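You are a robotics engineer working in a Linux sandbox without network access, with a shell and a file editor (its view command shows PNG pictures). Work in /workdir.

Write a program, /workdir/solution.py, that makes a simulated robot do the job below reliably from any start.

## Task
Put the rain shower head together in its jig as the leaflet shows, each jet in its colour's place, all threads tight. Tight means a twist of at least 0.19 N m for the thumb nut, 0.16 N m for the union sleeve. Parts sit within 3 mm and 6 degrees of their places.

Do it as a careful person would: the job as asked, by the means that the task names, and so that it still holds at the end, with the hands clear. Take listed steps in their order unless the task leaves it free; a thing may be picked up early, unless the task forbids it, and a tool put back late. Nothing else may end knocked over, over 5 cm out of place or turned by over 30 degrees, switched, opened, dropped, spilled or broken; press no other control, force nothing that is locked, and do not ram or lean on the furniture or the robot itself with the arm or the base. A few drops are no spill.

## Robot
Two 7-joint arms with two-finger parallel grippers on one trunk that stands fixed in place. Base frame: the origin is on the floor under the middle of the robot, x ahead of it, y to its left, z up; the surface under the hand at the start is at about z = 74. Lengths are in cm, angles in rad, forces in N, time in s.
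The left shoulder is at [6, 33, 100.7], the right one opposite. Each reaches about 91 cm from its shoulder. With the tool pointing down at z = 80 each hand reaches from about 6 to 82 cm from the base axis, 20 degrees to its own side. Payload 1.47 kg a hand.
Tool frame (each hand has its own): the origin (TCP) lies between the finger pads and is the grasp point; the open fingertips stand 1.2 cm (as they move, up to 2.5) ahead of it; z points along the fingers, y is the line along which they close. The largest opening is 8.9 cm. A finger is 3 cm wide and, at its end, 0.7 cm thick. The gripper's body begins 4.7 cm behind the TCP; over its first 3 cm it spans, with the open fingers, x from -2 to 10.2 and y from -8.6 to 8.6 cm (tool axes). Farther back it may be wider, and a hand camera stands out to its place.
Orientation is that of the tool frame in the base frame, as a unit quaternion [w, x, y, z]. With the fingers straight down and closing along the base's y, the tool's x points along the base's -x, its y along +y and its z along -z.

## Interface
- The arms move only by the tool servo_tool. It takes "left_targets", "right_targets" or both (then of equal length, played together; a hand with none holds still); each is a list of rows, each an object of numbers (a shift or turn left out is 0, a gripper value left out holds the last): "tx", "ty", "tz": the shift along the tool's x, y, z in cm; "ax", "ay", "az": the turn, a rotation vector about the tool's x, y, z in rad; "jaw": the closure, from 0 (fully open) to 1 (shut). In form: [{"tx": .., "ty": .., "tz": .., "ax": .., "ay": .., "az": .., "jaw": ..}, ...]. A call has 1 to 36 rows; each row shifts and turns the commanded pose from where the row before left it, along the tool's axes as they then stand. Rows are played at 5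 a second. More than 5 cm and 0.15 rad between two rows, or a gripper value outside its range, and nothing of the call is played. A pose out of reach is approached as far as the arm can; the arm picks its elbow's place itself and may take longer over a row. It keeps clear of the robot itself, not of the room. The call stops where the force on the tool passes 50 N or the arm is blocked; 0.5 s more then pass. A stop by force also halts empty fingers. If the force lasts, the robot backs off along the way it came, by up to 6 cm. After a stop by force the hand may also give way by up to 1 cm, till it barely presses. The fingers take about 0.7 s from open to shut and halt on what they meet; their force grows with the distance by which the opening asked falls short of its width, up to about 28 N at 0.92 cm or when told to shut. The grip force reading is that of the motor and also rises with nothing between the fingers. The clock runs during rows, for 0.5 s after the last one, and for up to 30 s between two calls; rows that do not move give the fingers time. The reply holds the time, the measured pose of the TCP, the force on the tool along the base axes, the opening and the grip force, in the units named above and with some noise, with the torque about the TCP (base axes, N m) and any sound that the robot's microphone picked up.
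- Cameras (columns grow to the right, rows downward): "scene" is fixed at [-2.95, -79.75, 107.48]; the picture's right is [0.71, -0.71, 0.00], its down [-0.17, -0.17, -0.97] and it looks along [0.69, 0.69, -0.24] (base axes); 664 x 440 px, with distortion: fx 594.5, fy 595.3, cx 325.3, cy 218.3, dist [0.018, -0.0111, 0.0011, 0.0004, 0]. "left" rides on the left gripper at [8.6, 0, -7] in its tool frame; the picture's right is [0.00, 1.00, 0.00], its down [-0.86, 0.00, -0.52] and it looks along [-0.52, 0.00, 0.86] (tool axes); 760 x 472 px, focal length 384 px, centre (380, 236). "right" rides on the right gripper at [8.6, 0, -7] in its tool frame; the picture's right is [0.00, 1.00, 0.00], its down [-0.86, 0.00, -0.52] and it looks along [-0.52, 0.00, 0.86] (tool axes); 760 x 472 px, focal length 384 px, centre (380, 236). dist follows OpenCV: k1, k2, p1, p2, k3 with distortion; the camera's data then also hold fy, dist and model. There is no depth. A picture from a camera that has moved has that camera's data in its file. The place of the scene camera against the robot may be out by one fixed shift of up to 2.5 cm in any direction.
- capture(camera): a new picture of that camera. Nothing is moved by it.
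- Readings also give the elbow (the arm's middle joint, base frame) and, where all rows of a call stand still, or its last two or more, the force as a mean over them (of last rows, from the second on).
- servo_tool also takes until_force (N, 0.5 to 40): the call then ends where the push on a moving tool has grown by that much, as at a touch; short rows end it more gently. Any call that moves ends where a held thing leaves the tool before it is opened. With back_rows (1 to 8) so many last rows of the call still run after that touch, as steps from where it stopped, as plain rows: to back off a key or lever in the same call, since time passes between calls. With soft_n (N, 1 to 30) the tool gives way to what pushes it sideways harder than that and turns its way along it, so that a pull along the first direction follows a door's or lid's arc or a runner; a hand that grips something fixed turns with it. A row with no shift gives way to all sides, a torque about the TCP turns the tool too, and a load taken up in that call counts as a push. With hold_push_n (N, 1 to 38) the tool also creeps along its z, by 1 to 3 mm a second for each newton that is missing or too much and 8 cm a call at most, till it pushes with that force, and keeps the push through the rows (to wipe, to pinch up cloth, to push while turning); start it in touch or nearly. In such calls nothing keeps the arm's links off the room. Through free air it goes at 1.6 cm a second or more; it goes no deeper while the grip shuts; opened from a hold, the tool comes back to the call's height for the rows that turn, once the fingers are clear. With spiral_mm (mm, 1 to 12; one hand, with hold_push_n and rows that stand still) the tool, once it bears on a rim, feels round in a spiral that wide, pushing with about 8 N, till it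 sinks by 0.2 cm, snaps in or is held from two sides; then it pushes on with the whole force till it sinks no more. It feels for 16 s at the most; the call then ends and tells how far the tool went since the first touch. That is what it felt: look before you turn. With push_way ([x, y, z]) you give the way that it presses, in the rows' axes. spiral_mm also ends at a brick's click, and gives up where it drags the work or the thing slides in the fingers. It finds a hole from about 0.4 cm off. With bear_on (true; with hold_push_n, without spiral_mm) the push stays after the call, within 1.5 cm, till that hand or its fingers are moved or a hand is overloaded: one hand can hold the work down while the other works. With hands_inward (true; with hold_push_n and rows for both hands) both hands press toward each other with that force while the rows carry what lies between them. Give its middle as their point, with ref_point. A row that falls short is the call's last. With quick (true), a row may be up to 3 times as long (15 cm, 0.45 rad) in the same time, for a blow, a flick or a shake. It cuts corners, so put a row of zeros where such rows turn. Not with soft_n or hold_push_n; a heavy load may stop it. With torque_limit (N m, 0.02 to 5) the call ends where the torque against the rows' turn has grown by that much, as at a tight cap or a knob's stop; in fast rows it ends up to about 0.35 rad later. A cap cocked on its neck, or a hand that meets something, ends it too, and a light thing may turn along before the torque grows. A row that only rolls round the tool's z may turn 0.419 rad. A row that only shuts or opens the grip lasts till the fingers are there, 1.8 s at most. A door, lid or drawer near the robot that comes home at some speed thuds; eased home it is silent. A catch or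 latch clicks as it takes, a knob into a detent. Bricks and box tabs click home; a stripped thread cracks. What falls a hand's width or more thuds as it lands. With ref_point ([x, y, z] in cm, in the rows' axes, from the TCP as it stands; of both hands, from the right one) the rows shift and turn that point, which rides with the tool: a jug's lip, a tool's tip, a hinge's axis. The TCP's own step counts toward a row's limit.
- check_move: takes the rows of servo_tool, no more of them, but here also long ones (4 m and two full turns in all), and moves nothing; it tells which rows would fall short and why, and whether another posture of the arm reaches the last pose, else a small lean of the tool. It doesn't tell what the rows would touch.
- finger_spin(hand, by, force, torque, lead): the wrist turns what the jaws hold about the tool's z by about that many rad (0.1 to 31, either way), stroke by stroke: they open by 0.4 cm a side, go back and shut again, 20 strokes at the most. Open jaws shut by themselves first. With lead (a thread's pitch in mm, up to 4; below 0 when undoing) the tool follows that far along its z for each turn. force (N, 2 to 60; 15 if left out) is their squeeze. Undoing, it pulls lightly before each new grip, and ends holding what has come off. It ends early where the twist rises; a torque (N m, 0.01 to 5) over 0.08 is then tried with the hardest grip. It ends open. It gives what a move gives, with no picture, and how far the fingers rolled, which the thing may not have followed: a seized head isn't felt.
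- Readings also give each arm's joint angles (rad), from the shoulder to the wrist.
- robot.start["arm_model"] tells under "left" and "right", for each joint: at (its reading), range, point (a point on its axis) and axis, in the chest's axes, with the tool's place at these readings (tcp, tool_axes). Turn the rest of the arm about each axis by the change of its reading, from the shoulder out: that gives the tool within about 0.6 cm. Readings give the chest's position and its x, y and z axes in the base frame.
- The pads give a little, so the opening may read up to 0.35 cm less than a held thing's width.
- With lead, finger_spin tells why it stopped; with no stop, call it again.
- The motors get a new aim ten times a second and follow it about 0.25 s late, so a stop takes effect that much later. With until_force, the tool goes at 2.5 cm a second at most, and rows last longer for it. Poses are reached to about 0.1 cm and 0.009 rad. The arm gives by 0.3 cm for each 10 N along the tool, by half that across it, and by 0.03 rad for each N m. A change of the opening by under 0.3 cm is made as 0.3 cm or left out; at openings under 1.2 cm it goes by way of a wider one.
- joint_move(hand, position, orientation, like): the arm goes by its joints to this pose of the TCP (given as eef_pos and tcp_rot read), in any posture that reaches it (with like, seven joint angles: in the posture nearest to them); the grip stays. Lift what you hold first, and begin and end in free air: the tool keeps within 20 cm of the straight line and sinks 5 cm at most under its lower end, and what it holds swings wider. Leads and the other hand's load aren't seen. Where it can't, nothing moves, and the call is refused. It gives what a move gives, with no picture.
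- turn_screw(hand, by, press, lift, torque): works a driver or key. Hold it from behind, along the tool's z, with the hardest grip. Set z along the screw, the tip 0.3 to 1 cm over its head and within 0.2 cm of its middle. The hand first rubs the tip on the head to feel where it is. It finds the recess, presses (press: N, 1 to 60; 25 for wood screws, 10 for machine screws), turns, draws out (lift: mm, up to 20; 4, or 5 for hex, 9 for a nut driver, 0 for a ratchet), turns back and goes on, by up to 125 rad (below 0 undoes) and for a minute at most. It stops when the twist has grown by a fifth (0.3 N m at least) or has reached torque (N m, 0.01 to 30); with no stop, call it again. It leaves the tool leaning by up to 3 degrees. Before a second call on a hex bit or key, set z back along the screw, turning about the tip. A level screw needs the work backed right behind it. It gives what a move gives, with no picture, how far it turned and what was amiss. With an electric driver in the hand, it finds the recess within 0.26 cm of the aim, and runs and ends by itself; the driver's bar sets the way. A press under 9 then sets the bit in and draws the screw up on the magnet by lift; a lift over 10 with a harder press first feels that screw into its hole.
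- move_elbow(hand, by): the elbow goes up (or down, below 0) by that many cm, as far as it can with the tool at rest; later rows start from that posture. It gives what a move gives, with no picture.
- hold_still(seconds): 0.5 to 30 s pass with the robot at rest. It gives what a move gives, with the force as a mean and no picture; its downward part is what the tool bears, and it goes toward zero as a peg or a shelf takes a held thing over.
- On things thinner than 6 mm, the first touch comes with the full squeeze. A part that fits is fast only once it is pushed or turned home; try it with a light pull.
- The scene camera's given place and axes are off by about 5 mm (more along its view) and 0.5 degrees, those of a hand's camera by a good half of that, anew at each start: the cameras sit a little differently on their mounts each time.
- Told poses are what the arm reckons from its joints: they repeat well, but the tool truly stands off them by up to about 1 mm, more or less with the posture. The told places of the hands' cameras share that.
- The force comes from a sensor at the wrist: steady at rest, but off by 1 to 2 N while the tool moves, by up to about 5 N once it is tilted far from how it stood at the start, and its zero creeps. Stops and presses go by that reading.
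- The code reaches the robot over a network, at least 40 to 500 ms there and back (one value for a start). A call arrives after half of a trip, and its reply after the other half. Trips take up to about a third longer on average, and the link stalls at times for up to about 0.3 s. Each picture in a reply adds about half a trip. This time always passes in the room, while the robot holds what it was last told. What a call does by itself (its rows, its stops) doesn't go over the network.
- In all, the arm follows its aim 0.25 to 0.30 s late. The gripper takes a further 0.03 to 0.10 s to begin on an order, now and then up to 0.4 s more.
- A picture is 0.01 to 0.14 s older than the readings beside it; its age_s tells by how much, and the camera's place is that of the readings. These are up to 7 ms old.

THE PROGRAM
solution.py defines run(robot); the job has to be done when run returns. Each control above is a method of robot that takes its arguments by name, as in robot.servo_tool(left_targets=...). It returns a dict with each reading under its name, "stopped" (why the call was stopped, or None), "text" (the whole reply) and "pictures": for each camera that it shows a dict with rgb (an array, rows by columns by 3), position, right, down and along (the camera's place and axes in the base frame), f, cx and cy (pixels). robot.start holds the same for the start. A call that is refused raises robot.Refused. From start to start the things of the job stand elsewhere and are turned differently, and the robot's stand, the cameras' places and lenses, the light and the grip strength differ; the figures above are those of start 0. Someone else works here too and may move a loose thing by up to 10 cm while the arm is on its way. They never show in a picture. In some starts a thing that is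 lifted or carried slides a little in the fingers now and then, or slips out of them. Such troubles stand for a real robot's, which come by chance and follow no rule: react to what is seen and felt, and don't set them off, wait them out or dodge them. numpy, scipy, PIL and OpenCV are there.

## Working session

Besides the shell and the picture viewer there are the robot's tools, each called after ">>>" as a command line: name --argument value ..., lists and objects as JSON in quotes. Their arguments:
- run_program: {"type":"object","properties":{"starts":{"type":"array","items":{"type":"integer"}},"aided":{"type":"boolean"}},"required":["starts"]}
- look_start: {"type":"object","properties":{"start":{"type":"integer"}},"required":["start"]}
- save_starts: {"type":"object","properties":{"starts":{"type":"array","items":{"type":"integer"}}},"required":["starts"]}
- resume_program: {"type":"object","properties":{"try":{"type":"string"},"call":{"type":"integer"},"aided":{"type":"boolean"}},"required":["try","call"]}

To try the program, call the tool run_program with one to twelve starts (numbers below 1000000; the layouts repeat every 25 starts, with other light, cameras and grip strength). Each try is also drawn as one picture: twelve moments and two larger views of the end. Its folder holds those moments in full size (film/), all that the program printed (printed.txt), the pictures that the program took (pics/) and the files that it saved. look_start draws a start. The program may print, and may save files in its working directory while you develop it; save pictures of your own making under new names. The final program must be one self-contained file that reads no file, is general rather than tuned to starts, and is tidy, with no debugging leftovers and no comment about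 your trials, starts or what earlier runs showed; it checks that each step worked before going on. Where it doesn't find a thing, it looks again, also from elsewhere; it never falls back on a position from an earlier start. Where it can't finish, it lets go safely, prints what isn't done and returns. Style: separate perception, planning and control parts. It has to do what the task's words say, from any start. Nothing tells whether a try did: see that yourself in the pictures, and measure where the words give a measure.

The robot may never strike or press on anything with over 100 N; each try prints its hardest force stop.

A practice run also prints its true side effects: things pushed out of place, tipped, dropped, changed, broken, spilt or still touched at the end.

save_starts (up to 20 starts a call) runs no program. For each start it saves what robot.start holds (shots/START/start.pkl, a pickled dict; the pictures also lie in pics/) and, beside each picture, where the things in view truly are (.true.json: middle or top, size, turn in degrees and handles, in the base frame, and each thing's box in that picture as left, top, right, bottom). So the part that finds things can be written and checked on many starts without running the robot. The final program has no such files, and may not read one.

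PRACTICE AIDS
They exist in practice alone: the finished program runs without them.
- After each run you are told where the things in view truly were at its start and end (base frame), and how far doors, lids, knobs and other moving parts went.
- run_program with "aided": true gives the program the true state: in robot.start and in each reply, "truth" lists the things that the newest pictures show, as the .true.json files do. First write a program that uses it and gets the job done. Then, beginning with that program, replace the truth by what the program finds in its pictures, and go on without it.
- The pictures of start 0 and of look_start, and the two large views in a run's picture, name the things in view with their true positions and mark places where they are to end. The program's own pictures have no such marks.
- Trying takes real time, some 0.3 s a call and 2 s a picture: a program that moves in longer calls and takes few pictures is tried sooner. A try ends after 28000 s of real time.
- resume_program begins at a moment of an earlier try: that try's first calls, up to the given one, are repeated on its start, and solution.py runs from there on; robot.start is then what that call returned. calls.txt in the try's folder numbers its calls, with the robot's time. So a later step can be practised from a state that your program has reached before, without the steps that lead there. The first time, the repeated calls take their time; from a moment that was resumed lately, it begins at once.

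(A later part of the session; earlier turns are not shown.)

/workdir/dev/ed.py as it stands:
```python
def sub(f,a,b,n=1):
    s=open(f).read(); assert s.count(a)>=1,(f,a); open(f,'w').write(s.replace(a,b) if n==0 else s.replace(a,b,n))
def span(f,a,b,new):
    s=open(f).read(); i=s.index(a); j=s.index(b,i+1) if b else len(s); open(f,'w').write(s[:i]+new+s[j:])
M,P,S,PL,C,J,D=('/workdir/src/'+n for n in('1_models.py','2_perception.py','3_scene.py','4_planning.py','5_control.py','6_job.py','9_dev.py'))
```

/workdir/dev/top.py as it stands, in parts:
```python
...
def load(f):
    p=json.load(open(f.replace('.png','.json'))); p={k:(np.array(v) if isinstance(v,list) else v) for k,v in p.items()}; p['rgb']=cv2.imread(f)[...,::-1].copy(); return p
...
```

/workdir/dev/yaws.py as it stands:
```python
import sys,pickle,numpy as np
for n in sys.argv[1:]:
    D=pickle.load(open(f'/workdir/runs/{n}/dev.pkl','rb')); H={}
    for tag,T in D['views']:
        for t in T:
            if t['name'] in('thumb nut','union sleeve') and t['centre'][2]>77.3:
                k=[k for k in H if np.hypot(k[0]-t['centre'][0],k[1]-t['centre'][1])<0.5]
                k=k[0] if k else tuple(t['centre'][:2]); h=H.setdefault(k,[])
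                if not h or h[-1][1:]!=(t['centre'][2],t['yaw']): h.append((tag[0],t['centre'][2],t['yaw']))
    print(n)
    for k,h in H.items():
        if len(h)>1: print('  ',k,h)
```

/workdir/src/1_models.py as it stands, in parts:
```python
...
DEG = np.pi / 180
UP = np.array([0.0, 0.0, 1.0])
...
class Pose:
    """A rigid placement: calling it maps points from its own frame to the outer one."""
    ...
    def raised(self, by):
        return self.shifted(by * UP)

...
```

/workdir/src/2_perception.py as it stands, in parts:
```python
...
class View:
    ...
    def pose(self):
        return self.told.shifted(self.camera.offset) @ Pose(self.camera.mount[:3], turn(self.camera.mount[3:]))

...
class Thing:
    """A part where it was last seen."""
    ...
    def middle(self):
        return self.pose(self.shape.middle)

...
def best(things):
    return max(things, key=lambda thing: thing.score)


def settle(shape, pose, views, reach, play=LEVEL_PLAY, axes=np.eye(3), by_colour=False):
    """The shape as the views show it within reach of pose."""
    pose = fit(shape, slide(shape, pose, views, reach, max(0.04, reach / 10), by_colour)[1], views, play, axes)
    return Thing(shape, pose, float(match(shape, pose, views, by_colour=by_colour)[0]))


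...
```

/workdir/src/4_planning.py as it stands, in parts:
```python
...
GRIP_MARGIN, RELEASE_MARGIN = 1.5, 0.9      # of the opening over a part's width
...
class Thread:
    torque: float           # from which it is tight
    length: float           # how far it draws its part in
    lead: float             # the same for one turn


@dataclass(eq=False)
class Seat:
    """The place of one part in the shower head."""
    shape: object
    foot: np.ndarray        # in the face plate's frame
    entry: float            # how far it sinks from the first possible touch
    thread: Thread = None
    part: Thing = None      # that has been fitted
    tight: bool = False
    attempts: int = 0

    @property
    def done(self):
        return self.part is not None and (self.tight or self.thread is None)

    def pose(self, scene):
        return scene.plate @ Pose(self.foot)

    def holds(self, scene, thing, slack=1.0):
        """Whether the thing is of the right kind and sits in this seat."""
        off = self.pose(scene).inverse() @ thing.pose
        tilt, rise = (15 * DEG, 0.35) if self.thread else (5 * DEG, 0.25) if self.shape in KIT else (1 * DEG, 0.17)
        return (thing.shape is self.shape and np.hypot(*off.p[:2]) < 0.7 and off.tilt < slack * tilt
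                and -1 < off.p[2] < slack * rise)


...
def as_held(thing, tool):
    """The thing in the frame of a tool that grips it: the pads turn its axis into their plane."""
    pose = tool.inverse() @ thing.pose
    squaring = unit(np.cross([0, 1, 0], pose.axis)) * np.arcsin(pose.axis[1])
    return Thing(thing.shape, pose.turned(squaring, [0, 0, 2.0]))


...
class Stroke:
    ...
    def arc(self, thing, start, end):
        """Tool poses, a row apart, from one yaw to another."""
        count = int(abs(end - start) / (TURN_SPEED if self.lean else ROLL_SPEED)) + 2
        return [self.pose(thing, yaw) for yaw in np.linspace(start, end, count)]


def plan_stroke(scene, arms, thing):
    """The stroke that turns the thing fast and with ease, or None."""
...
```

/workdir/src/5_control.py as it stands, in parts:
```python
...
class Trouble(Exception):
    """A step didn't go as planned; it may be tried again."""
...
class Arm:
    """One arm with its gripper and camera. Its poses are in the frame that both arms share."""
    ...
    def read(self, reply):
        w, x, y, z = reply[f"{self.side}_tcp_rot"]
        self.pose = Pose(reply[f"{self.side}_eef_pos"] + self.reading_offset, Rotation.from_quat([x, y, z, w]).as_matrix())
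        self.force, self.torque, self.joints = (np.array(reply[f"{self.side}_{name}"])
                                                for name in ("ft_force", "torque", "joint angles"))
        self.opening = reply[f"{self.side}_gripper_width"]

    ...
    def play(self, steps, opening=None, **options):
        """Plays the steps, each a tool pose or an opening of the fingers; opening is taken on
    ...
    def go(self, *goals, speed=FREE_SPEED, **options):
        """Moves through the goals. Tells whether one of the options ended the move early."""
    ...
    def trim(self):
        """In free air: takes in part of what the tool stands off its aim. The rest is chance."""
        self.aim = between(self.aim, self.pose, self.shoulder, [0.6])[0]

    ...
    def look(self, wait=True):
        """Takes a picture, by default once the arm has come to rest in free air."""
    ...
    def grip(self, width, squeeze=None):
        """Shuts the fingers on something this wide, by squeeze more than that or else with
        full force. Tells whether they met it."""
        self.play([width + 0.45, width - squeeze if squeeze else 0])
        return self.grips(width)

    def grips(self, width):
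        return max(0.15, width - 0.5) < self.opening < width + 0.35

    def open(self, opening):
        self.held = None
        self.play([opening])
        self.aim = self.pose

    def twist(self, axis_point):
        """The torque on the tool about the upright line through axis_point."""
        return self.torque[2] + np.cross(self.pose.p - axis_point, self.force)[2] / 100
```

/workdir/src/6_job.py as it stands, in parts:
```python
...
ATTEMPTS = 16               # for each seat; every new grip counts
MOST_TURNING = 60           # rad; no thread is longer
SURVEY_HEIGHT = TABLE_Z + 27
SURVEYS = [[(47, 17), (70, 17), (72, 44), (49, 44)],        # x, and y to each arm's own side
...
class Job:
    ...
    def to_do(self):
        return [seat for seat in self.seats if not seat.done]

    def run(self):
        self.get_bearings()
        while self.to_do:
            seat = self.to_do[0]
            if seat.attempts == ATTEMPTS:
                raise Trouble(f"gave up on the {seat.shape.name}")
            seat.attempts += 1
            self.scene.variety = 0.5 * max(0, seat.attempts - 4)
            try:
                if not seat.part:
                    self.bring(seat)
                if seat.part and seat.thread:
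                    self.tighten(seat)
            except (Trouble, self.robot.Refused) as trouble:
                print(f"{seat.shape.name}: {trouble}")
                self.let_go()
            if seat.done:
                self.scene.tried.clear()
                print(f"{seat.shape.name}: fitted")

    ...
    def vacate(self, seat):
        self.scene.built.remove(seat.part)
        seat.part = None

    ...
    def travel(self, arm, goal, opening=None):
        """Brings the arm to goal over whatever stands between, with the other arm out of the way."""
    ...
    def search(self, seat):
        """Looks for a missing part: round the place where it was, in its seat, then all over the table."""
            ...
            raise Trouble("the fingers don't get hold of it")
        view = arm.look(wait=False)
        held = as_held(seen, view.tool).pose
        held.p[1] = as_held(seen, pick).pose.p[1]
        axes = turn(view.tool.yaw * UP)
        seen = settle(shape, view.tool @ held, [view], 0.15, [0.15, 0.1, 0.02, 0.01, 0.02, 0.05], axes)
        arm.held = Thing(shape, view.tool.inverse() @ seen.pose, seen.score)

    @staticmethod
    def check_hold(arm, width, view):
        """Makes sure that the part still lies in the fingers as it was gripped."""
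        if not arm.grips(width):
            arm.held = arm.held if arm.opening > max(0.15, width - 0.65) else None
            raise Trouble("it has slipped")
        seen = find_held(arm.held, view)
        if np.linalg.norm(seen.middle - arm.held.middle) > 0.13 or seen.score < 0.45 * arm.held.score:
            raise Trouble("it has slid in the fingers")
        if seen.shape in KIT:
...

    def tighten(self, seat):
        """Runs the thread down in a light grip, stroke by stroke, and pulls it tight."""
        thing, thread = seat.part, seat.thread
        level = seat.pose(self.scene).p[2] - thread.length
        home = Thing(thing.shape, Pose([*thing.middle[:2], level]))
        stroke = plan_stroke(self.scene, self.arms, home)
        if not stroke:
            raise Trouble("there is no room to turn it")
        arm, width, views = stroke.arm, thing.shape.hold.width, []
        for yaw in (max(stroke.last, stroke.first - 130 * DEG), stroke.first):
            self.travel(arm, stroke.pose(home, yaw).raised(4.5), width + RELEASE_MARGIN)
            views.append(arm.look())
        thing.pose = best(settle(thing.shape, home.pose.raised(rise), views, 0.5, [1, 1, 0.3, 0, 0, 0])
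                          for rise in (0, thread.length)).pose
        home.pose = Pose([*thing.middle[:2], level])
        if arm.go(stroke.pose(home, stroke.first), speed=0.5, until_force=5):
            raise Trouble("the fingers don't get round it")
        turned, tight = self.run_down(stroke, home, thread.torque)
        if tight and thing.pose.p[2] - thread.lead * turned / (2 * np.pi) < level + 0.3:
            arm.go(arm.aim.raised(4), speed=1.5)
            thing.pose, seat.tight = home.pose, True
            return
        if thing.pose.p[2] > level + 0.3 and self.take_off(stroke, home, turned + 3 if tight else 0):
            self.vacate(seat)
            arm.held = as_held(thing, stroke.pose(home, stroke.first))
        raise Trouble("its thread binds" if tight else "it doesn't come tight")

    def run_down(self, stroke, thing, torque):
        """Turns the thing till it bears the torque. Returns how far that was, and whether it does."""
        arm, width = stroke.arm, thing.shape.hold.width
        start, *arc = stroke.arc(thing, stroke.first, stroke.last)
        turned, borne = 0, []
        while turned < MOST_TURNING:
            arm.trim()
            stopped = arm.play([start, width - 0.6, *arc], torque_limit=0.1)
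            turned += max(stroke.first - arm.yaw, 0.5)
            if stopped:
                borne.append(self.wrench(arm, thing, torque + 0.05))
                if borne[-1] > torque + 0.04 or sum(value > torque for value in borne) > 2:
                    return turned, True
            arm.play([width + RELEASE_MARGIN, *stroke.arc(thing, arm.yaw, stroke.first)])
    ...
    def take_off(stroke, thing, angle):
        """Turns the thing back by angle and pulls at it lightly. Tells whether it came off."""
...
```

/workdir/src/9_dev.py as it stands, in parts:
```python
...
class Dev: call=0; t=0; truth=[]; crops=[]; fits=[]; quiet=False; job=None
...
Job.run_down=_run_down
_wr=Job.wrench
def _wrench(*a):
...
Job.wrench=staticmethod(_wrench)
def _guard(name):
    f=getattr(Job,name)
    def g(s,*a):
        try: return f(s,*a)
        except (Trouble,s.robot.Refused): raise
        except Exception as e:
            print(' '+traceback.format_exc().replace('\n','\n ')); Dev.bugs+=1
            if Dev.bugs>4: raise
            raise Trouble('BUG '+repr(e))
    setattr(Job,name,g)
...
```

```bash
cd /workdir && cat > dev/last.py <<'E'
import sys,re
for a in sys.argv[1:]:
    n,ks=a.split(':'); L=open(f'/workdir/runs/{n}/log.txt').read().split('\n'); I=[i for i,l in enumerate(L) if l.startswith('turned') and 'True' in l]
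    for k in ks.split(','):
        i=I[int(k)]; j=i-2
        while 'torque_limit' not in L[j]: j-=1
        o=[]
        for l in L[j:i]:
            m=re.search(r'\] \[ *(-?\d+) +(-?\d+)\] F \[(.*?)\] Tz (\S+) w (\S+)',l)
            if m: o.append(f'{m.group(1)}:{m.group(4)}/{m.group(5)}'); lean=m.group(2)
        print(n[-3:],k,'lean',lean,' '.join(o),'|',[l[:60] for l in L if l.startswith('RE '+k)])
E
python3 dev/last.py 023_start116:0,1,4 023_start107:0,1 023_start124:0,1 023_start103:0,1 023_start147:0,1,4 023_start105:0,1 023_start120:0,1 023_start122:0,1,4; python3 dev/yaws.py 023_start103 023_start122 023_start141
```

```text
116 0 lean 28 -4:-0.02/2.32 -4:0.01/2.32 -5:0.09/2.32 -7:0.08/2.32 -8:0.19/2.32 -9:0.19/2.32 -11:0.29/2.32 -12:0.22/2.32 -14:0.21/2.32 -14:-0.01/3.44 | ['RE 0 .01=.02 .04=.03 .05=.02 .07=.03 .09=.03 .11=.02 .13=.04']
116 1 lean 0 48:0.06/2.32 49:0.03/2.32 48:0.33/2.32 46:0.39/2.36 46:0.01/3.44 | ['RE 1 .02=.02 .04=-.01 .05=.02 .07=.02 .10=.01 .12=.00 .14=.0']
116 4 lean 12 74:0.07/3.4 74:0.09/3.4 73:0.55/3.4 72:0.52/3.4 71:0.07/4.44 | ['RE 4 .02=.23']
107 0 lean 0 71:-0.13/2.42 71:-0.06/2.42 70:-0.03/2.34 68:-0.08/2.34 67:0.06/2.31 65:0.14/2.31 64:0.19/2.31 63:0.22/2.31 61:0.24/2.31 61:-0.01/3.43 | ['RE 0 .02=.03 .04=-.00 .06=.01 .08=-.00 .10=.02 .13=-.01 .15=']
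107 1 lean 0 55:0.06/2.34 56:0.11/2.34 55:0.43/2.34 53:0.43/2.34 53:0.01/3.46 | ['RE 1 .02=-.18 .04=-.05 .07=-.07 .08=-.10 .10=.05 .12=.20']
124 0 lean 20 -60:0.12/2.32 -60:0.14/2.32 -61:0.39/2.37 -62:0.4/2.37 -63:0.02/3.49 | ['RE 0 .02=.05 .03=.03 .06=.05 .08=.04 .10=.04 .12=.03 .13=.02']
124 1 lean 0 25:-0.13/2.32 25:-0.03/2.32 24:0.08/2.32 23:0.22/2.32 21:0.43/2.37 20:0.39/2.37 19:0.0/3.49 | ['RE 1 .02=.04 .03=.04 .06=.05 .07=.03 .10=.06 .10=.32']
103 0 lean 0 118:0.04/2.35 118:0.19/2.35 117:0.4/2.35 115:0.33/2.35 115:-0.01/3.48 | ['RE 0 .01=.23']
103 1 lean 0 -58:-0.04/2.45 -58:0.1/2.45 -59:0.27/2.45 -61:0.22/2.48 -62:0.23/2.48 -64:0.21/2.48 -65:0.14/2.48 -67:0.17/2.48 -68:0.19/2.48 -68:0.0/3.4 | ['RE 1 .01=.08 .04=.07 .06=.06 .07=.07 .10=.05 .12=.03 .14=-.0']
147 0 lean 12 -34:-0.11/2.31 -33:-0.07/2.31 -34:0.24/2.31 -35:0.3/2.31 -36:0.02/3.43 | ['RE 0 .02=.03 .03=-.01 .06=.02 .08=.02 .10=-.07 .12=.01 .14=-']
147 1 lean 0 106:0.03/2.36 106:0.21/2.36 105:0.39/2.36 103:0.38/2.36 103:0.01/3.49 | ['RE 1 .03=-.09 .04=-.08 .06=.05 .08=.13 .09=.22']
147 4 lean 0 -129:-0.01/3.43 -129:0.04/3.43 -130:0.31/3.43 -131:0.33/3.43 -132:0.01/4.35 | ['RE 4 .02=.08 .04=.08 .05=.18 .07=.30']
105 0 lean 20 26:0.01/2.4 26:0.04/2.4 26:0.33/2.4 25:0.33/2.4 24:-0.01/3.4 | ['RE 0 .01=.26']
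105 1 lean 0 109:0.03/2.35 109:0.08/2.35 108:0.32/2.35 107:0.31/2.35 106:-0.01/3.48 | ['RE 1 .01=.35']
120 0 lean 0 -113:-0.01/2.39 -113:0.04/2.39 -114:0.33/2.39 -115:0.37/2.43 -116:0.01/3.46 | ['RE 0 .02=.18 .03=.30']
120 1 lean 0 22:0.05/2.36 22:0.03/2.36 21:0.34/2.36 20:0.45/2.36 19:0.01/3.5 | ['RE 1 .01=.39']
122 0 lean 12 -8:-0.13/2.32 -8:-0.11/2.32 -9:0.21/2.32 -10:0.3/2.32 -12:0.36/2.36 -12:0.0/3.48 | ['RE 0 .01=.28']
122 1 lean 0 -62:0.03/2.36 -62:0.11/2.36 -63:0.28/2.36 -64:0.28/2.4 -65:-0.03/3.4 | ['RE 1 .01=.33']
122 4 lean 0 109:-0.02/3.4 109:0.01/3.4 109:0.54/3.4 107:0.51/3.4 106:0.01/4.44 | ['RE 4 .01=.14 .04=.16 .06=.15 .08=.12 .09=.07 .12=.05 .13=.07']
023_start103
   (68.0, 8.2) [(304, 78.2, -38.0), (341, 77.6, 142.0), (796, 77.6, 143.0), (1036, 77.6, 142.0), (1079, 77.6, 143.0)]
   (55.4, -4.3) [(449, 78.2, 161.0), (514, 77.6, -20.0), (708, 77.6, -19.0)]
023_start122
   (60.5, 8.3) [(546, 78.2, -8.0), (608, 77.6, -171.0)]
   (73.0, -4.4) [(673, 78.2, 53.0), (742, 77.6, -119.0)]
023_start141
   (78.0, -1.8) [(337, 78.2, 29.0), (535, 77.6, -147.0), (997, 77.6, -146.0)]
   (65.5, -1.7) [(550, 78.2, 32.0), (623, 77.6, -145.0), (655, 77.6, -150.0)]
```

```bash
cd /workdir && cat > dev/last2.py <<'E'
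import sys,re
for a in sys.argv[2:]:
    n,ks=a.split(':'); L=open(f'/workdir/runs/{n}/log.txt').read().split('\n'); I=[i for i,l in enumerate(L) if l.startswith('turned') and 'True' in l]
    for k in ks.split(','):
        i=I[int(k)]; print('==',n,k)
        for l in L[i-int(sys.argv[1]):i]:
            m=re.search(r'#(\d+).*? n(\d+).*?\[(.*?)\] \[ *(-?\d+) +(-?\d+)\] F \[(.*?)\] Tz (\S+) w (\S+)',l)
            if m: print(m.group(1),'n'+m.group(2),m.group(3),m.group(4),'F',' '.join(m.group(6).split()),'T',m.group(7),m.group(8), 'STOP' if 'STOP' in l else '')
E
python3 dev/last2.py 13 023_start116:0 023_start107:0;  python3 dev/last2.py 8 023_start116:1 023_start124:0
```

```text
== 023_start116 0
471 n10 77.72 -1.65 80.31 -7 F 1.9 1. 2.8 T 0.04 2.32 
472 n10 77.87 -2.17 80.38 53 F 0.8 0.4 -1.4 T 0.04 3.48 
473 n10 77.66 -1.62 80.26 -4 F 1.5 1.3 0.7 T -0.02 2.32 STOP
474 n1 77.66 -1.62 80.26 -4 F 0.7 0.6 0.4 T 0.01 2.32 
475 n1 77.66 -1.61 80.26 -5 F -0.1 -0.2 0.3 T 0.09 2.32 
476 n1 77.66 -1.59 80.26 -7 F 0.2 0.7 -0.1 T 0.08 2.32 
477 n1 77.67 -1.58 80.26 -8 F 0.6 0.1 -0.1 T 0.19 2.32 
478 n1 77.65 -1.58 80.25 -9 F -0.1 -0.4 0.1 T 0.19 2.32 
479 n1 77.66 -1.57 80.25 -11 F 0.8 -0.5 -0.2 T 0.29 2.32 
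480 n1 77.66 -1.55 80.25 -12 F -0.1 -0.5 0.1 T 0.22 2.32 
481 n1 77.66 -1.54 80.25 -14 F -1.5 -1.3 0.5 T 0.21 2.32 
482 n1 77.66 -1.54 80.25 -14 F 0.7 0.2 -0.1 T -0.01 3.44 
== 023_start107 0
313 n14 67.98 13.77 79.77 -157 F -0.4 0.4 2.4 T -0.02 2.31 
314 n14 68.00 13.84 79.85 123 F 0.2 -0.2 0.4 T 0.01 3.46 
315 n14 67.98 13.73 79.89 71 F -0.4 -1.3 0.3 T -0.13 2.42 STOP
316 n1 67.98 13.73 79.89 71 F -0.9 -0.7 1. T -0.06 2.42 
317 n1 67.98 13.74 79.89 70 F 0.3 -0.4 0.1 T -0.03 2.34 
318 n1 67.98 13.74 79.89 68 F -0.9 -2.4 0.2 T -0.08 2.34 
319 n1 67.99 13.76 79.89 67 F -0.5 -2.7 0.1 T 0.06 2.31 
320 n1 67.99 13.77 79.89 65 F -0.9 -3. 0.1 T 0.14 2.31 
321 n1 67.99 13.82 79.90 64 F -0.5 -3.2 0. T 0.19 2.31 
322 n1 67.99 13.82 79.90 63 F -1.1 -3.1 0.1 T 0.22 2.31 
323 n1 68.00 13.83 79.90 61 F -0.9 -3.2 0.2 T 0.24 2.31 
324 n1 67.99 13.82 79.90 61 F 0.3 -0.4 0.1 T -0.01 3.43 
== 023_start116 1
544 n14 65.65 -1.66 79.83 -113 F -1.4 -1.6 2.9 T 0.02 2.32 
545 n14 65.65 -1.59 79.95 168 F 0.9 0.5 -0.6 T 0.01 3.48 
546 n14 65.69 -1.65 79.82 48 F 2.3 1.3 -0.9 T 0.06 2.32 STOP
547 n1 65.65 -1.68 79.82 49 F 0.4 0.1 -0.5 T 0.03 2.32 
548 n1 65.66 -1.67 79.81 48 F 0.8 0.4 -0.8 T 0.33 2.32 
549 n1 65.67 -1.66 79.81 46 F 2.7 0.4 -0.6 T 0.39 2.36 
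550 n1 65.67 -1.66 79.82 46 F 1. 0.1 -0.4 T 0.01 3.44 
== 023_start124 0
453 n14 77.95 13.23 80.05 -61 F -0.9 0.8 1.9 T 0.08 2.48 
454 n14 77.90 12.80 80.14 30 F -0.7 -0.4 0.3 T 0.0 3.44 
455 n14 77.91 13.27 80.02 -60 F 1.2 1.8 0. T 0.12 2.32 STOP
456 n1 77.91 13.27 80.03 -60 F -4. 4.3 6.8 T 0.14 2.32 
457 n1 77.92 13.26 80.03 -61 F -1.2 0.9 0.3 T 0.39 2.37 
458 n1 77.94 13.26 80.03 -62 F -1.9 0.6 1. T 0.4 2.37 
459 n1 77.94 13.25 80.03 -63 F -0.6 0. 0.2 T 0.02 3.49 
```

```bash
cd /workdir && cat > /tmp/c1.py <<'E'
import sys,pickle,numpy as np,glob
for d in sorted(glob.glob('/workdir/runs/023*')):
    D=pickle.load(open(d+'/dev.pkl','rb')); o=[]
    for nm in('seal frame','back cover'):
        h=[]
        for tag,T in D['views']:
            for t in T:
                if t['name']==nm and (75.7<t['centre'][2]<76 if nm[0]=='s' else 77.3<t['centre'][2]<77.8):
                    s=(*t['centre'],t['yaw'])
                    if not h or h[-1][1:]!=s: h.append((tag[0],*s))
        o.append(' '.join(str(x).replace(', ',' ') for x in h[:6]))
    print(d[-3:],' | '.join(o))
E
python3 /tmp/c1.py; ls runs | tr '\n' ' '; python3 dev/yaws.py $(ls runs | grep -E '^0(1[0-9]|2[01])') 2>/dev/null | head -5
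```

```text
101  | 
103 (262 61.8 2.0 75.8 -90.0) (341 61.8 2.1 75.8 -90.0) (433 61.7 2.1 75.8 -90.0) (514 61.7 2.0 75.8 -90.0) (692 61.8 2.0 75.8 -90.0) (796 61.7 1.9 75.8 -90.0) | (285 61.7 2.0 77.5 90.0) (304 61.7 2.0 77.5 89.0) (341 61.7 2.1 77.4 89.0) (449 61.7 2.1 77.4 90.0) (514 61.7 2.0 77.4 89.0) (600 61.7 2.0 77.5 89.0)
105 (234 66.7 -8.0 75.8 0.0) (265 66.8 -8.0 75.8 0.0) (284 66.7 -8.0 75.8 0.0) (400 66.8 -8.0 75.8 0.0) (463 66.7 -8.0 75.8 0.0) (526 66.7 -8.1 75.8 0.0) | (265 66.8 -8.0 77.5 0.0) (400 66.8 -7.9 77.4 0.0) (463 66.7 -8.0 77.4 0.0)
107 (240 61.7 7.0 75.8 90.0) (280 61.8 7.0 75.8 90.0) (475 61.8 7.1 75.8 90.0) | (262 61.7 7.0 77.5 180.0) (280 61.8 7.0 77.5 180.0) (328 61.7 7.0 77.4 180.0) (475 61.7 7.1 77.4 180.0) (491 61.8 7.1 77.4 180.0) (973 61.7 7.1 77.4 180.0)
116 (264 71.7 -8.0 75.8 90.0) (486 71.8 -7.8 75.8 90.0) (502 71.8 -7.9 75.8 90.0) (554 71.7 -7.9 75.8 90.0) (569 71.8 -7.9 75.8 90.0) (623 71.7 -7.9 75.8 90.0) | (293 71.7 -8.0 77.5 -180.0) (486 71.7 -7.9 77.4 180.0) (554 71.7 -8.0 77.4 -180.0) (623 71.8 -8.0 77.4 180.0) (828 71.8 -8.1 77.4 180.0) (883 71.8 -8.0 77.5 180.0)
120 (239 61.7 2.0 75.8 -90.0) (360 61.7 2.1 75.8 -91.0) (538 61.7 2.0 75.8 -91.0) (554 61.7 2.0 75.8 -90.0) (597 61.7 2.0 75.8 -91.0) | (288 61.7 2.0 77.5 180.0) (360 61.7 2.1 77.4 179.0)
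122 (310 66.8 2.0 75.8 -90.0) (331 66.8 1.9 75.8 -90.0) (530 66.8 2.0 75.8 -90.0) (657 66.7 1.9 75.8 -90.0) (896 66.8 2.0 75.8 -90.0) | (428 66.9 1.8 77.5 -180.0) (530 66.9 1.9 77.4 -180.0) (657 66.8 1.9 77.4 -180.0) (742 66.8 1.8 77.4 -180.0) (896 66.9 1.9 77.4 180.0) (924 66.8 1.9 77.4 180.0)
124 (308 71.7 6.9 75.8 -90.0) (463 71.8 7.0 75.8 -90.0) (653 71.8 6.9 75.8 -90.0) (866 71.8 7.0 75.8 -90.0) | (330 71.7 6.9 77.5 0.0) (463 71.7 6.9 77.4 0.0) (565 71.7 7.0 77.4 0.0) (866 71.7 7.1 77.4 0.0)
141 (296 71.7 -8.1 75.8 90.0) (535 71.8 -8.0 75.8 90.0) (623 71.8 -7.9 75.8 89.0) (655 71.7 -7.9 75.8 90.0) (749 71.7 -8.0 75.8 89.0) (764 71.8 -8.0 75.8 89.0) | (318 71.7 -8.0 77.5 -180.0) (535 71.8 -8.0 77.4 180.0) (623 71.8 -7.9 77.4 180.0) (775 71.8 -7.9 77.4 179.0) (910 71.8 -8.0 77.4 180.0)
147 (276 66.8 1.9 75.8 0.0) (307 66.7 2.0 75.8 0.0) (325 66.8 2.0 75.8 0.0) (439 66.8 2.1 75.8 0.0) (540 66.7 2.1 75.8 0.0) (556 66.8 2.1 75.8 0.0) | (307 66.7 2.1 77.5 -180.0) (325 66.7 2.1 77.5 180.0) (439 66.7 2.2 77.4 180.0) (454 66.8 2.2 77.4 180.0) (540 66.7 2.2 77.4 -180.0) (611 66.7 2.1 77.4 -180.0)
003_start0 004_start0 005_start0 006_start0 007_start0 008_start0 009_start0 010_start0 011_start0 012_start0 013_start0 014_start100 014_start101 014_start102 014_start103 015_start100 015_start101 015_start102 015_start103 016_start100 017_start0 017_start101 017_start103 017_start104 017_start105 017_start106 017_start107 017_start108 018_start104 019_start104 020_start103 020_start109 020_start110 020_start111 020_start112 020_start113 020_start114 020_start115 021_start110 021_start113 021_start116 021_start117 021_start118 021_start119 021_start120 021_start121 021_start122 021_start123 023_start101 023_start103 023_start105 023_start107 023_start116 023_start120 023_start122 023_start124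 023_start141 023_start147 
```

```bash
cd /workdir && cat > dev/tq.py <<'E'
import sys,re
n,a,b=sys.argv[1],int(sys.argv[2]),int(sys.argv[3]); o=[]
for l in open(f'/workdir/runs/{n}/log.txt'):
    m=re.search(r'#(\d+).*? n(\d+).*?\[(.*?)\] \[ *(-?\d+) +(-?\d+)\] F \[(.*?)\] Tz (\S+) w (\S+) (\S+)',l)
    if m and a<=int(m.group(1))<=b and float(m.group(9))>3:
        print(m.group(1),'n'+m.group(2),m.group(3)[-5:],m.group(4),m.group(5),'Fz',m.group(6).split()[2],'T',m.group(7),m.group(8),m.group(9),'STOP' if 'STOP' in l else '')
E
python3 dev/tq.py 023_start141 565 655
```

```text
566 n14 79.73 -113 0 Fz 1.6 T -0.05 2.32 6.9 
568 n14 79.71 -113 0 Fz 1.8 T 0.01 2.32 7.0 
570 n14 79.74 -113 0 Fz 3.1 T 0.01 2.32 7.1 
572 n14 79.74 -113 0 Fz 3. T 0.0 2.32 6.5 
574 n14 79.67 -113 0 Fz -0.1 T -0.08 2.37 10.7 
576 n14 79.84 143 0 Fz -0.1 T -0.01 2.43 10.1 STOP
577 n1 79.84 143 0 Fz 0. T 0.03 2.43 22.0 
578 n1 79.84 142 0 Fz 0.1 T 0.22 2.43 22.2 
579 n1 79.84 141 0 Fz -0.2 T 0.19 2.43 22.5 
580 n1 79.84 140 0 Fz 0.1 T 0.19 2.43 22.6 
581 n1 79.84 138 0 Fz -0.2 T 0.19 2.48 22.8 
582 n1 79.84 137 0 Fz 0.2 T 0.17 2.48 23.1 
583 n1 79.84 135 0 Fz 0.1 T 0.15 2.48 23.3 
584 n1 79.83 134 0 Fz -0.2 T 0.15 2.48 22.4 
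587 n14 79.69 -113 0 Fz 0. T -0.03 2.43 10.5 
589 n14 79.67 -113 0 Fz -0.3 T -0.08 2.43 11.4 
591 n14 79.86 137 0 Fz -0.1 T -0.02 2.43 10.6 STOP
592 n1 79.86 137 0 Fz 0.9 T 0.04 2.43 22.3 
593 n1 79.86 136 0 Fz 0.2 T 0.22 2.43 21.8 
594 n1 79.86 134 0 Fz -0.2 T 0.2 2.43 22.1 
595 n1 79.86 133 0 Fz -0.4 T 0.14 2.48 22.8 
596 n1 79.86 132 0 Fz -0.4 T 0.16 2.48 22.9 
597 n1 79.86 130 0 Fz -0.4 T 0.16 2.48 23.1 
598 n1 79.86 129 0 Fz -0.1 T 0.16 2.48 23.2 
599 n1 79.85 127 0 Fz -0.3 T 0.13 2.48 22.7 
602 n14 79.71 -112 0 Fz -0.3 T -0.07 2.43 10.5 
604 n14 79.82 32 0 Fz -0.2 T -0.1 2.48 12.7 STOP
605 n1 79.83 32 0 Fz 0. T -0.09 2.48 22.1 
606 n1 79.83 31 0 Fz -0.3 T 0.06 2.48 22.4 
607 n1 79.83 29 0 Fz 0.4 T 0.05 2.48 22.5 
608 n1 79.82 28 0 Fz -0.2 T 0.03 2.48 22.1 
609 n1 79.82 26 0 Fz -0.1 T 0.03 2.48 21.6 
610 n1 79.82 25 0 Fz -0.1 T 0.02 2.43 21.4 
611 n1 79.82 24 0 Fz -0.4 T 0.01 2.43 21.2 
612 n1 79.82 22 0 Fz -0.3 T -0.04 2.43 21.1 
616 n2 79.88 168 0 Fz 1.1 T -0.03 2.48 23.0 
617 n12 79.88 168 0 Fz -0.5 T 0.02 2.48 23.2 STOP
628 n14 79.71 -112 0 Fz -0.3 T -0.03 2.43 11.4 
630 n14 79.67 -113 0 Fz -0.3 T -0.09 2.43 11.3 
632 n14 79.66 -112 0 Fz 0. T -0.02 2.43 11.7 
634 n14 79.67 -112 0 Fz 0. T -0.07 2.48 9.7 
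636 n14 79.65 -113 0 Fz 0. T -0.09 2.43 11.7 
638 n14 79.63 -113 0 Fz 0. T -0.09 2.48 11.5 
640 n14 79.58 -112 0 Fz 0.7 T 0.02 2.48 11.1 
642 n14 79.73 0 0 Fz -0.2 T -0.01 2.4 9.4 STOP
643 n1 79.73 0 0 Fz -0.2 T 0.05 2.4 21.5 
644 n1 79.73 -1 0 Fz -0.2 T 0.23 2.43 22.0 
645 n1 79.73 -3 0 Fz 0. T 0.21 2.43 22.3 
646 n1 79.72 -4 0 Fz -0.1 T 0.22 2.43 22.8 
647 n1 79.72 -6 0 Fz 0.1 T 0.2 2.48 23.1 
648 n1 79.72 -7 0 Fz -0.2 T 0.19 2.48 23.2 
649 n1 79.72 -9 0 Fz 0. T 0.11 2.48 23.4 
650 n1 79.72 -10 0 Fz -0.1 T 0.16 2.48 23.0 
```

```bash
cd /workdir && rm -rf src_v3 && cp -r src src_v3 && cat dev/ed.py && python3 - <<'E'
exec(open('/workdir/dev/ed.py').read())
s=open(J).read()
a=s.index('    def tighten(self, seat):'); b=s.index('    @staticmethod\n    def take_off')
s=s[:a]+'''    def tighten(self, seat):
        """Runs the thread down and pulls it tight. As each nut draws the cover down and may so free
        the others, like threads count as tight only after a round in which none of them was loose."""
        thing, thread = seat.part, seat.thread
        level = seat.pose(self.scene).p[2] - thread.length
        home = Thing(thing.shape, Pose([*thing.middle[:2], level]))
        stroke = plan_stroke(self.scene, self.arms, home)
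        if not stroke:
            raise Trouble("there is no room to turn it")
        arm, width, views = stroke.arm, thing.shape.hold.width, []
        for yaw in (max(stroke.last, stroke.first - 130 * DEG), stroke.first):
            self.travel(arm, stroke.pose(home, yaw).raised(4.5), width + RELEASE_MARGIN)
            views.append(arm.look())
        thing.pose = best(settle(thing.shape, home.pose.raised(rise), views, 0.5, [1, 1, 0.3, 0, 0, 0])
                          for rise in (0, thread.length)).pose
        home.pose = Pose([*thing.middle[:2], level])
        if arm.go(stroke.pose(home, stroke.first), speed=0.5, until_force=5):
            raise Trouble("the fingers don't get round it")
        rise = 0 if seat.rounds else min(thing.pose.p[2] - level, thread.length)
        turned, tight = self.run_down(stroke, home, thread.torque, thread.angle(rise))
        if tight and turned > thread.angle(rise - 0.3):
            thing.pose, seat.tight = home.pose, True
            seat.rounds += 1
            for other in self.seats:
                if turned and other.shape is seat.shape and other.rounds < MOST_ROUNDS:
                    other.tight = False
            arm.go(arm.aim.raised(4), speed=1.5)
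            return
        if rise > 0.3 and self.take_off(stroke, home, turned + 3 if tight else 0):
            self.vacate(seat)
            arm.held = as_held(thing, stroke.pose(home, stroke.first))
        raise Trouble("its thread binds" if tight else "it doesn't come tight")

    def run_down(self, stroke, thing, torque, due):
        """Turns the thing in a light grip, stroke by stroke, till it bears the torque, as it should
        from the angle due on. Returns how far that was, and whether it does."""
        arm, width = stroke.arm, thing.shape.hold.width
        start, *arc = stroke.arc(thing, stroke.first, stroke.last)
        turned, stopped = 0, False
        while turned < MOST_TURNING:
            if stopped or turned >= due:
                if self.wrench(stroke, thing, torque, 14 if turned >= 0.85 * due else 3):
                    return turned, True
                arm.play(stroke.arc(thing, arm.yaw, stroke.first))
            arm.trim()
            stopped = arm.play([start, width - 0.6, *arc], torque_limit=0.1)
            turned += max(stroke.first - arm.yaw, 0.5)
            arm.play([width + RELEASE_MARGIN, *stroke.arc(thing, arm.yaw, stroke.first)])
        return turned, False

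    @staticmethod
    def wrench(stroke, thing, torque, patience):
        """Turns the thing on in a hard grip, little by little, and tells whether it bore the torque.
        Sliding round a knurled part, the pads twist hardest as they leave a flat and hardly at all
        before the next, so it stops just past a peak, or after as many slack steps as patience allows."""
        arm, axis, width = stroke.arm, thing.pose.p, thing.shape.hold.width
        arm.trim()
        zero, borne, slack = arm.twist(axis), [], 0
        enough = torque + 4 * TORQUE_MARGIN
        arm.play([width + 0.45, 0])
        while slack < patience and arm.grips(width) and arm.yaw > max(stroke.last - 0.15, stroke.first - 1.3):
            arm.play([arm.aim.turned(-0.03 * UP, axis)])
            borne.append(arm.twist(axis) - zero)
            if borne[-1] < 0.1:
                borne, slack, enough = [], slack + 1, torque + TORQUE_MARGIN
            elif max(borne) > enough and np.argmax(borne) < len(borne) - 2:
                break
        arm.open(width + RELEASE_MARGIN)
        return max(borne, default=0) + zero - arm.twist(axis) > torque + TORQUE_MARGIN

'''+s[b:]
open(J,'w').write(s)
sub(J,'''MOST_TURNING = 60           # rad; no thread is longer
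''','''MOST_TURNING = 70           # rad; no thread is longer
MOST_ROUNDS = 4             # of pulling a thread tight
TORQUE_MARGIN = 0.03
''',1)
sub(J,'''            seat = self.to_do[0]
            if seat.attempts''','''            seat = min((seat for seat in self.to_do if seat.shape is self.to_do[0].shape), key=lambda seat: seat.rounds)
            if seat.attempts''',1)
sub(PL,'''    lead: float             # the same for one turn
''','''    lead: float             # the same for one turn

    def angle(self, length):
        return 2 * np.pi * length / self.lead
''',1)
sub(PL,'''    tight: bool = False
''','''    tight: bool = False
    rounds: int = 0         # in which its thread has been pulled tight
''',1)
E
grep -n "ball" runs/023_start103/log.txt | grep -v "^.*stock" | head -8 | cut -c1-200; grep -n "^PLAN" runs/023_start103/log.txt | sed -n 3,5p
```

```text
def sub(f,a,b,n=1):
    s=open(f).read(); assert s.count(a)>=1,(f,a); open(f,'w').write(s.replace(a,b) if n==0 else s.replace(a,b,n))
def span(f,a,b,new):
    s=open(f).read(); i=s.index(a); j=s.index(b,i+1) if b else len(s); open(f,'w').write(s[:i]+new+s[j:])
M,P,S,PL,C,J,D=('/workdir/src/'+n for n in('1_models.py','2_perception.py','3_scene.py','4_planning.py','5_control.py','6_job.py','9_dev.py'))
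59: STOCK missing [('ball joint', 1)] cpu 11.7
70: SEE #63 identify ball joint [66.83 -48.21 75.20] tilt 95.7 yaw -11.5 score 0.69  TRUE-est [-0.13 0.21 0.04] tilt 96 yaw 176.0
71:ID k2 ball joint z75.0 t96 s0.69 T [-0.13 0.21 0.04] tilt 96 
803: SEE #711 pick inhand[1.30 0.29 7.16] ball joint [66.82 -48.12 75.19] tilt 95.7 yaw -11.3 score 0.73 d [-0.01 0.09 -0.00] TRUE-est [-0.13 0.13 0.04] tilt 96 yaw 176.0
807: SEE #715 pick inhand[-0.83 0.15 2.88] ball joint [66.83 -48.00 75.22] tilt 96.1 yaw -11.4 score 0.69 d [0.02 0.12 0.02] TRUE-est [-0.13 0.00 0.03] tilt 96 yaw 176.0
810: SEE #718 slid ball joint [55.60 -4.42 82.57] tilt 0.0 yaw 150.2 score 0.60 d [0.00 0.00 0.00] TRUE-est [-0.03 0.30 0.17] tilt 5 yaw -90.0
819: SEE #726 confirm ball joint [61.37 1.42 79.67] tilt 0.0 yaw -0.2 score 0.16 d [-0.49 -0.42 -0.00] TRUE-est [-6.37 4.88 -4.12] tilt 96 yaw 75.0
827: SEE #736 NOTFOUND ball joint [61.86 1.84 79.67] tilt 0.0 yaw -0.2 score 1.00  TRUE-est [-6.86 4.46 -4.12] tilt 96 yaw 75.0
800:PLAN fitting r [-100  -28] [45 68] c3.0
871:PLAN nudge l [-30   0] [-30   0] c-2.3
884:PLAN nudge l [-60   0] [-60   0] c-2.2
```

```bash
cd /workdir && python3 - <<'E'
exec(open('/workdir/dev/ed.py').read())
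span(J,'''        """Turns the thing on in a hard grip, little by little, and tells''','''        arm.open(width + RELEASE_MARGIN)
        return max(borne''','''        """Turns the thing on in a hard grip, little by little, and tells whether it bore the torque.
        The pads twist a knurled part hardest as they ride off a flat, and hardly at all just before
        the next: so it stops as they do, or else after as many slack steps as patience allows."""
        arm, axis, width = stroke.arm, thing.pose.p, thing.shape.hold.width
        arm.trim()
        zero = arm.twist(axis)
        arm.grip(width)
        borne, snug, enough = [], arm.opening, torque + 4 * TORQUE_MARGIN
        while patience and arm.grips(width) and arm.yaw > max(stroke.last - 0.15, stroke.first - 1.5):
            arm.play([arm.aim.turned(-0.03 * UP, axis)])
            borne.append(arm.twist(axis) - zero)
            if max(borne[:-1], default=0) > enough and (arm.opening > snug + 0.02 or borne[-1] < 0.6 * max(borne)):
                break
            if borne[-1] < 0.1:
                borne, snug, enough = [], arm.opening, torque + TORQUE_MARGIN
                patience -= 1
''')
span(D,'_wr=Job.wrench','def _guard','''_wr=Job.wrench; _tw=Arm.twist
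def _twist(s,axis): v=_tw(s,axis); Dev.tw.append((v,s.opening)); return v
Arm.twist=_twist; Dev.tw=[]
def _wrench(*a):
    Dev.tw=[]; r=_wr(*a); z=Dev.tw[-1][0]; b=[v-z for v,_ in Dev.tw[1:-1]] or [0]
    print(' BORE',f'{max(max(b[-6:]),0):.2f}',r,' '.join(f'{(v-z)*100:.0f}/{w*100%100:.0f}' for v,w in Dev.tw[:-1])); return r
Job.wrench=staticmethod(_wrench)
''')
E
sed -n 807,819p runs/023_start103/log.txt | cut -c1-140; sed -n 869,884p runs/023_start103/log.txt | cut -c1-150; grep "identify ball" runs/023_start103/log.txt | cut -c1-90 | tail -13 | awk '{print $6,$7,$8,$12}' | tr '\n' ';'
```

```text
 SEE #715 pick inhand[-0.83 0.15 2.88] ball joint [66.83 -48.00 75.22] tilt 96.1 yaw -11.4 score 0.69 d [0.02 0.12 0.02] TRUE-est [-0.13 0.0
  #716 1288.5 insert/travel r n29  [53.93 -6.04 86.82] [45 67] F [-0.1  0.2 -0.9] Tz -0.04 w 1.52 27.9 J [ 1.   0.8 -0.8  2.4 -0.6 -1.3  0.6
  #717 1289.3 insert r n1  [53.94 -6.05 86.83] [45 67] F [-0.2  0.3 -0.9] Tz -0.05 w 1.52 28.2 J [ 1.   0.8 -0.8  2.4 -0.6 -1.3  0.6]   
 SEE #718 slid ball joint [55.60 -4.42 82.57] tilt 0.0 yaw 150.2 score 0.60 d [0.00 0.00 0.00] TRUE-est [-0.03 0.30 0.17] tilt 5 yaw -90.0
 SEE #718 insert/locate flow limiter [61.86 1.84 78.62] tilt 0.0 yaw -0.2 score 0.73 d [0.00 0.06 -0.00] TRUE-est [-0.06 0.16 -0.12] tilt 0 
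  #719 1292.2 insert r n11  [60.11 0.15 85.22] [46 68] F [-0.2  0.2 -1. ] Tz -0.04 w 1.52 27.9 J [ 1.   0.9 -0.7  2.1 -0.5 -1.2  0.7]   
  #720 1293.0 insert r n1  [60.14 0.14 84.84] [46 68] F [-0.2  0.1 -0.7] Tz -0.02 w 1.52 27.9 J [ 1.   0.9 -0.7  2.1 -0.5 -1.2  0.7]   
  #721 1295.8 insert r n13 {'until_force': 3} [60.16 0.13 84.11] [46 69] F [-0.1  0.4  0.5] Tz -0.04 w 1.52 28.4 J [ 1.   1.  -0.7  2.1 -0.5
  #722 1297.4 insert r n5 {'hold_push_n': 8, 'soft_n': 1.5} [60.17 0.12 84.12] [46 69] F [-1.3 -1.1  8.4] Tz -0.07 w 1.52 27.8 J [ 1.   1.  
  #723 1298.8  r n1  [60.14 0.11 84.11] [46 69] F [-0.2  0.5  0. ] Tz -0.08 w 2.45 0.1 J [ 1.   1.  -0.7  2.1 -0.4 -1.2  0.6]   
  #724 1300.4  r n5  [60.15 0.20 87.50] [46 68] F [0.1 0.2 0.1] Tz -0.02 w 2.45 0.1 J [ 1.   0.9 -0.7  2.1 -0.5 -1.1  0.7]   
  #725 1301.2  r n1  [60.17 0.20 87.51] [46 69] F [0.  0.3 0.2] Tz -0.04 w 2.45 0.1 J [ 1.   0.9 -0.7  2.1 -0.5 -1.1  0.7]   
 SEE #726 confirm ball joint [61.37 1.42 79.67] tilt 0.0 yaw -0.2 score 0.16 d [-0.49 -0.42 -0.00] TRUE-est [-6.37 4.88 -4.12] tilt 96 yaw 7
 SEE #789 identify ball joint [52.87 6.67 78.09] tilt 96.1 yaw 98.6 score 0.62  TRUE-est [-0.14 0.15 0.06] tilt 96 yaw 75.0
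ID k11 ball joint z77.8 t96 s0.62 T [-0.14 0.15 0.06] tilt 96 
PLAN nudge l [-30   0] [-30   0] c-2.3
  #790 1445.1 nudge/travel l n18  [57.40 10.07 83.17] [-30   0] F [-1.  -0.3 -0.4] Tz -0.01 w 0.0 22.8 J [-0.2  0.6  0.8  1.8 -0.5  0.9  0.2]   
  #791 1447.7 nudge l n10 {'until_force': 5} [57.40 10.06 80.19] [-30   0] F [-1.  -0.2 -0.6] Tz -0.01 w 0.0 22.6 J [-0.2  0.6  0.7  1.8 -0.5  0.9  0.
  #792 1450.0 nudge l n25 {'until_force': 3.5} [57.05 9.41 80.21] [-30   0] F [-0.6  0.4 -0.5] Tz -0.01 w 0.0 22.2 J [-0.2  0.6  0.7  1.8 -0.5  0.9  0
  #793 1452.4 nudge l n9  [57.33 10.11 85.15] [-30   0] F [-0.8 -0.2 -0.3] Tz 0.0 w 0.0 22.3 J [-0.2  0.6  0.8  1.8 -0.5  1.   0.2]   
  #794 1454.3 examine/travel l n6  [54.23 6.70 84.72] [-30 -18] F [-1.   0.  -0.1] Tz -0.03 w 0.0 22.4 J [ 0.   0.8  0.7  1.4 -0.4  1.4  0.2]   
  #795 1455.1 nudge/examine l n1  [54.24 6.71 84.74] [-30 -18] F [-0.9  0.1 -0.2] Tz -0.02 w 0.0 23.1 J [ 0.   0.8  0.7  1.4 -0.4  1.4  0.2]   
  #797 1458.8 examine/travel l n15  [47.72 1.85 84.85] [30 45] F [-0.9 -0.2 -0.3] Tz 0.01 w 0.0 22.4 J [ 0.5  0.4  0.4  2.1 -1.2  1.   2.3]   
  #798 1459.6 nudge/examine l n1  [47.72 1.84 84.85] [30 45] F [-1.   0.  -0.4] Tz -0.01 w 0.0 23.2 J [ 0.5  0.4  0.4  2.1 -1.2  1.   2.3]   
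  #800 1463.3 examine/travel l n15  [55.13 5.20 84.80] [ 90 -18] F [-1.3 -0.2 -0.4] Tz 0.05 w 0.0 22.3 J [-0.2  0.4  0.6  2.   0.   0.7  2. ]   
  #801 1464.1 nudge/examine l n1  [55.15 5.20 84.81] [ 90 -18] F [-1.2 -0.2 -0.5] Tz 0.05 w 0.0 22.6 J [-0.2  0.4  0.6  2.   0.   0.7  2. ]   
 SEE #802 identify ball joint [52.84 6.64 78.04] tilt 95.7 yaw 97.4 score 0.66  TRUE-est [-0.12 0.19 -0.00] tilt 96 yaw 75.0
ID k12 ball joint z77.8 t96 s0.66 T [-0.12 0.19 -0.00] tilt 96 
PLAN nudge l [-60   0] [-60   0] c-2.2
[52.87 6.67 78.09] 98.6;[52.84 6.64 78.04] 97.4;[52.81 6.62 78.04] 98.3;[52.83 6.63 78.07] 98.9;[52.76 6.63 78.03] 95.6;[52.81 6.64 78.04] 97.5;[52.76 6.64 78.04] 97.4;[52.76 6.61 78.05] 98.6;[52.82 6.65 78.05] 97.2;[52.80 6.68 78.06] 97.2;[52.74 6.66 78.02] 94.8;[52.80 5.65 78.06] 177.8;[48.23 5.51 75.23] -30.1;
```

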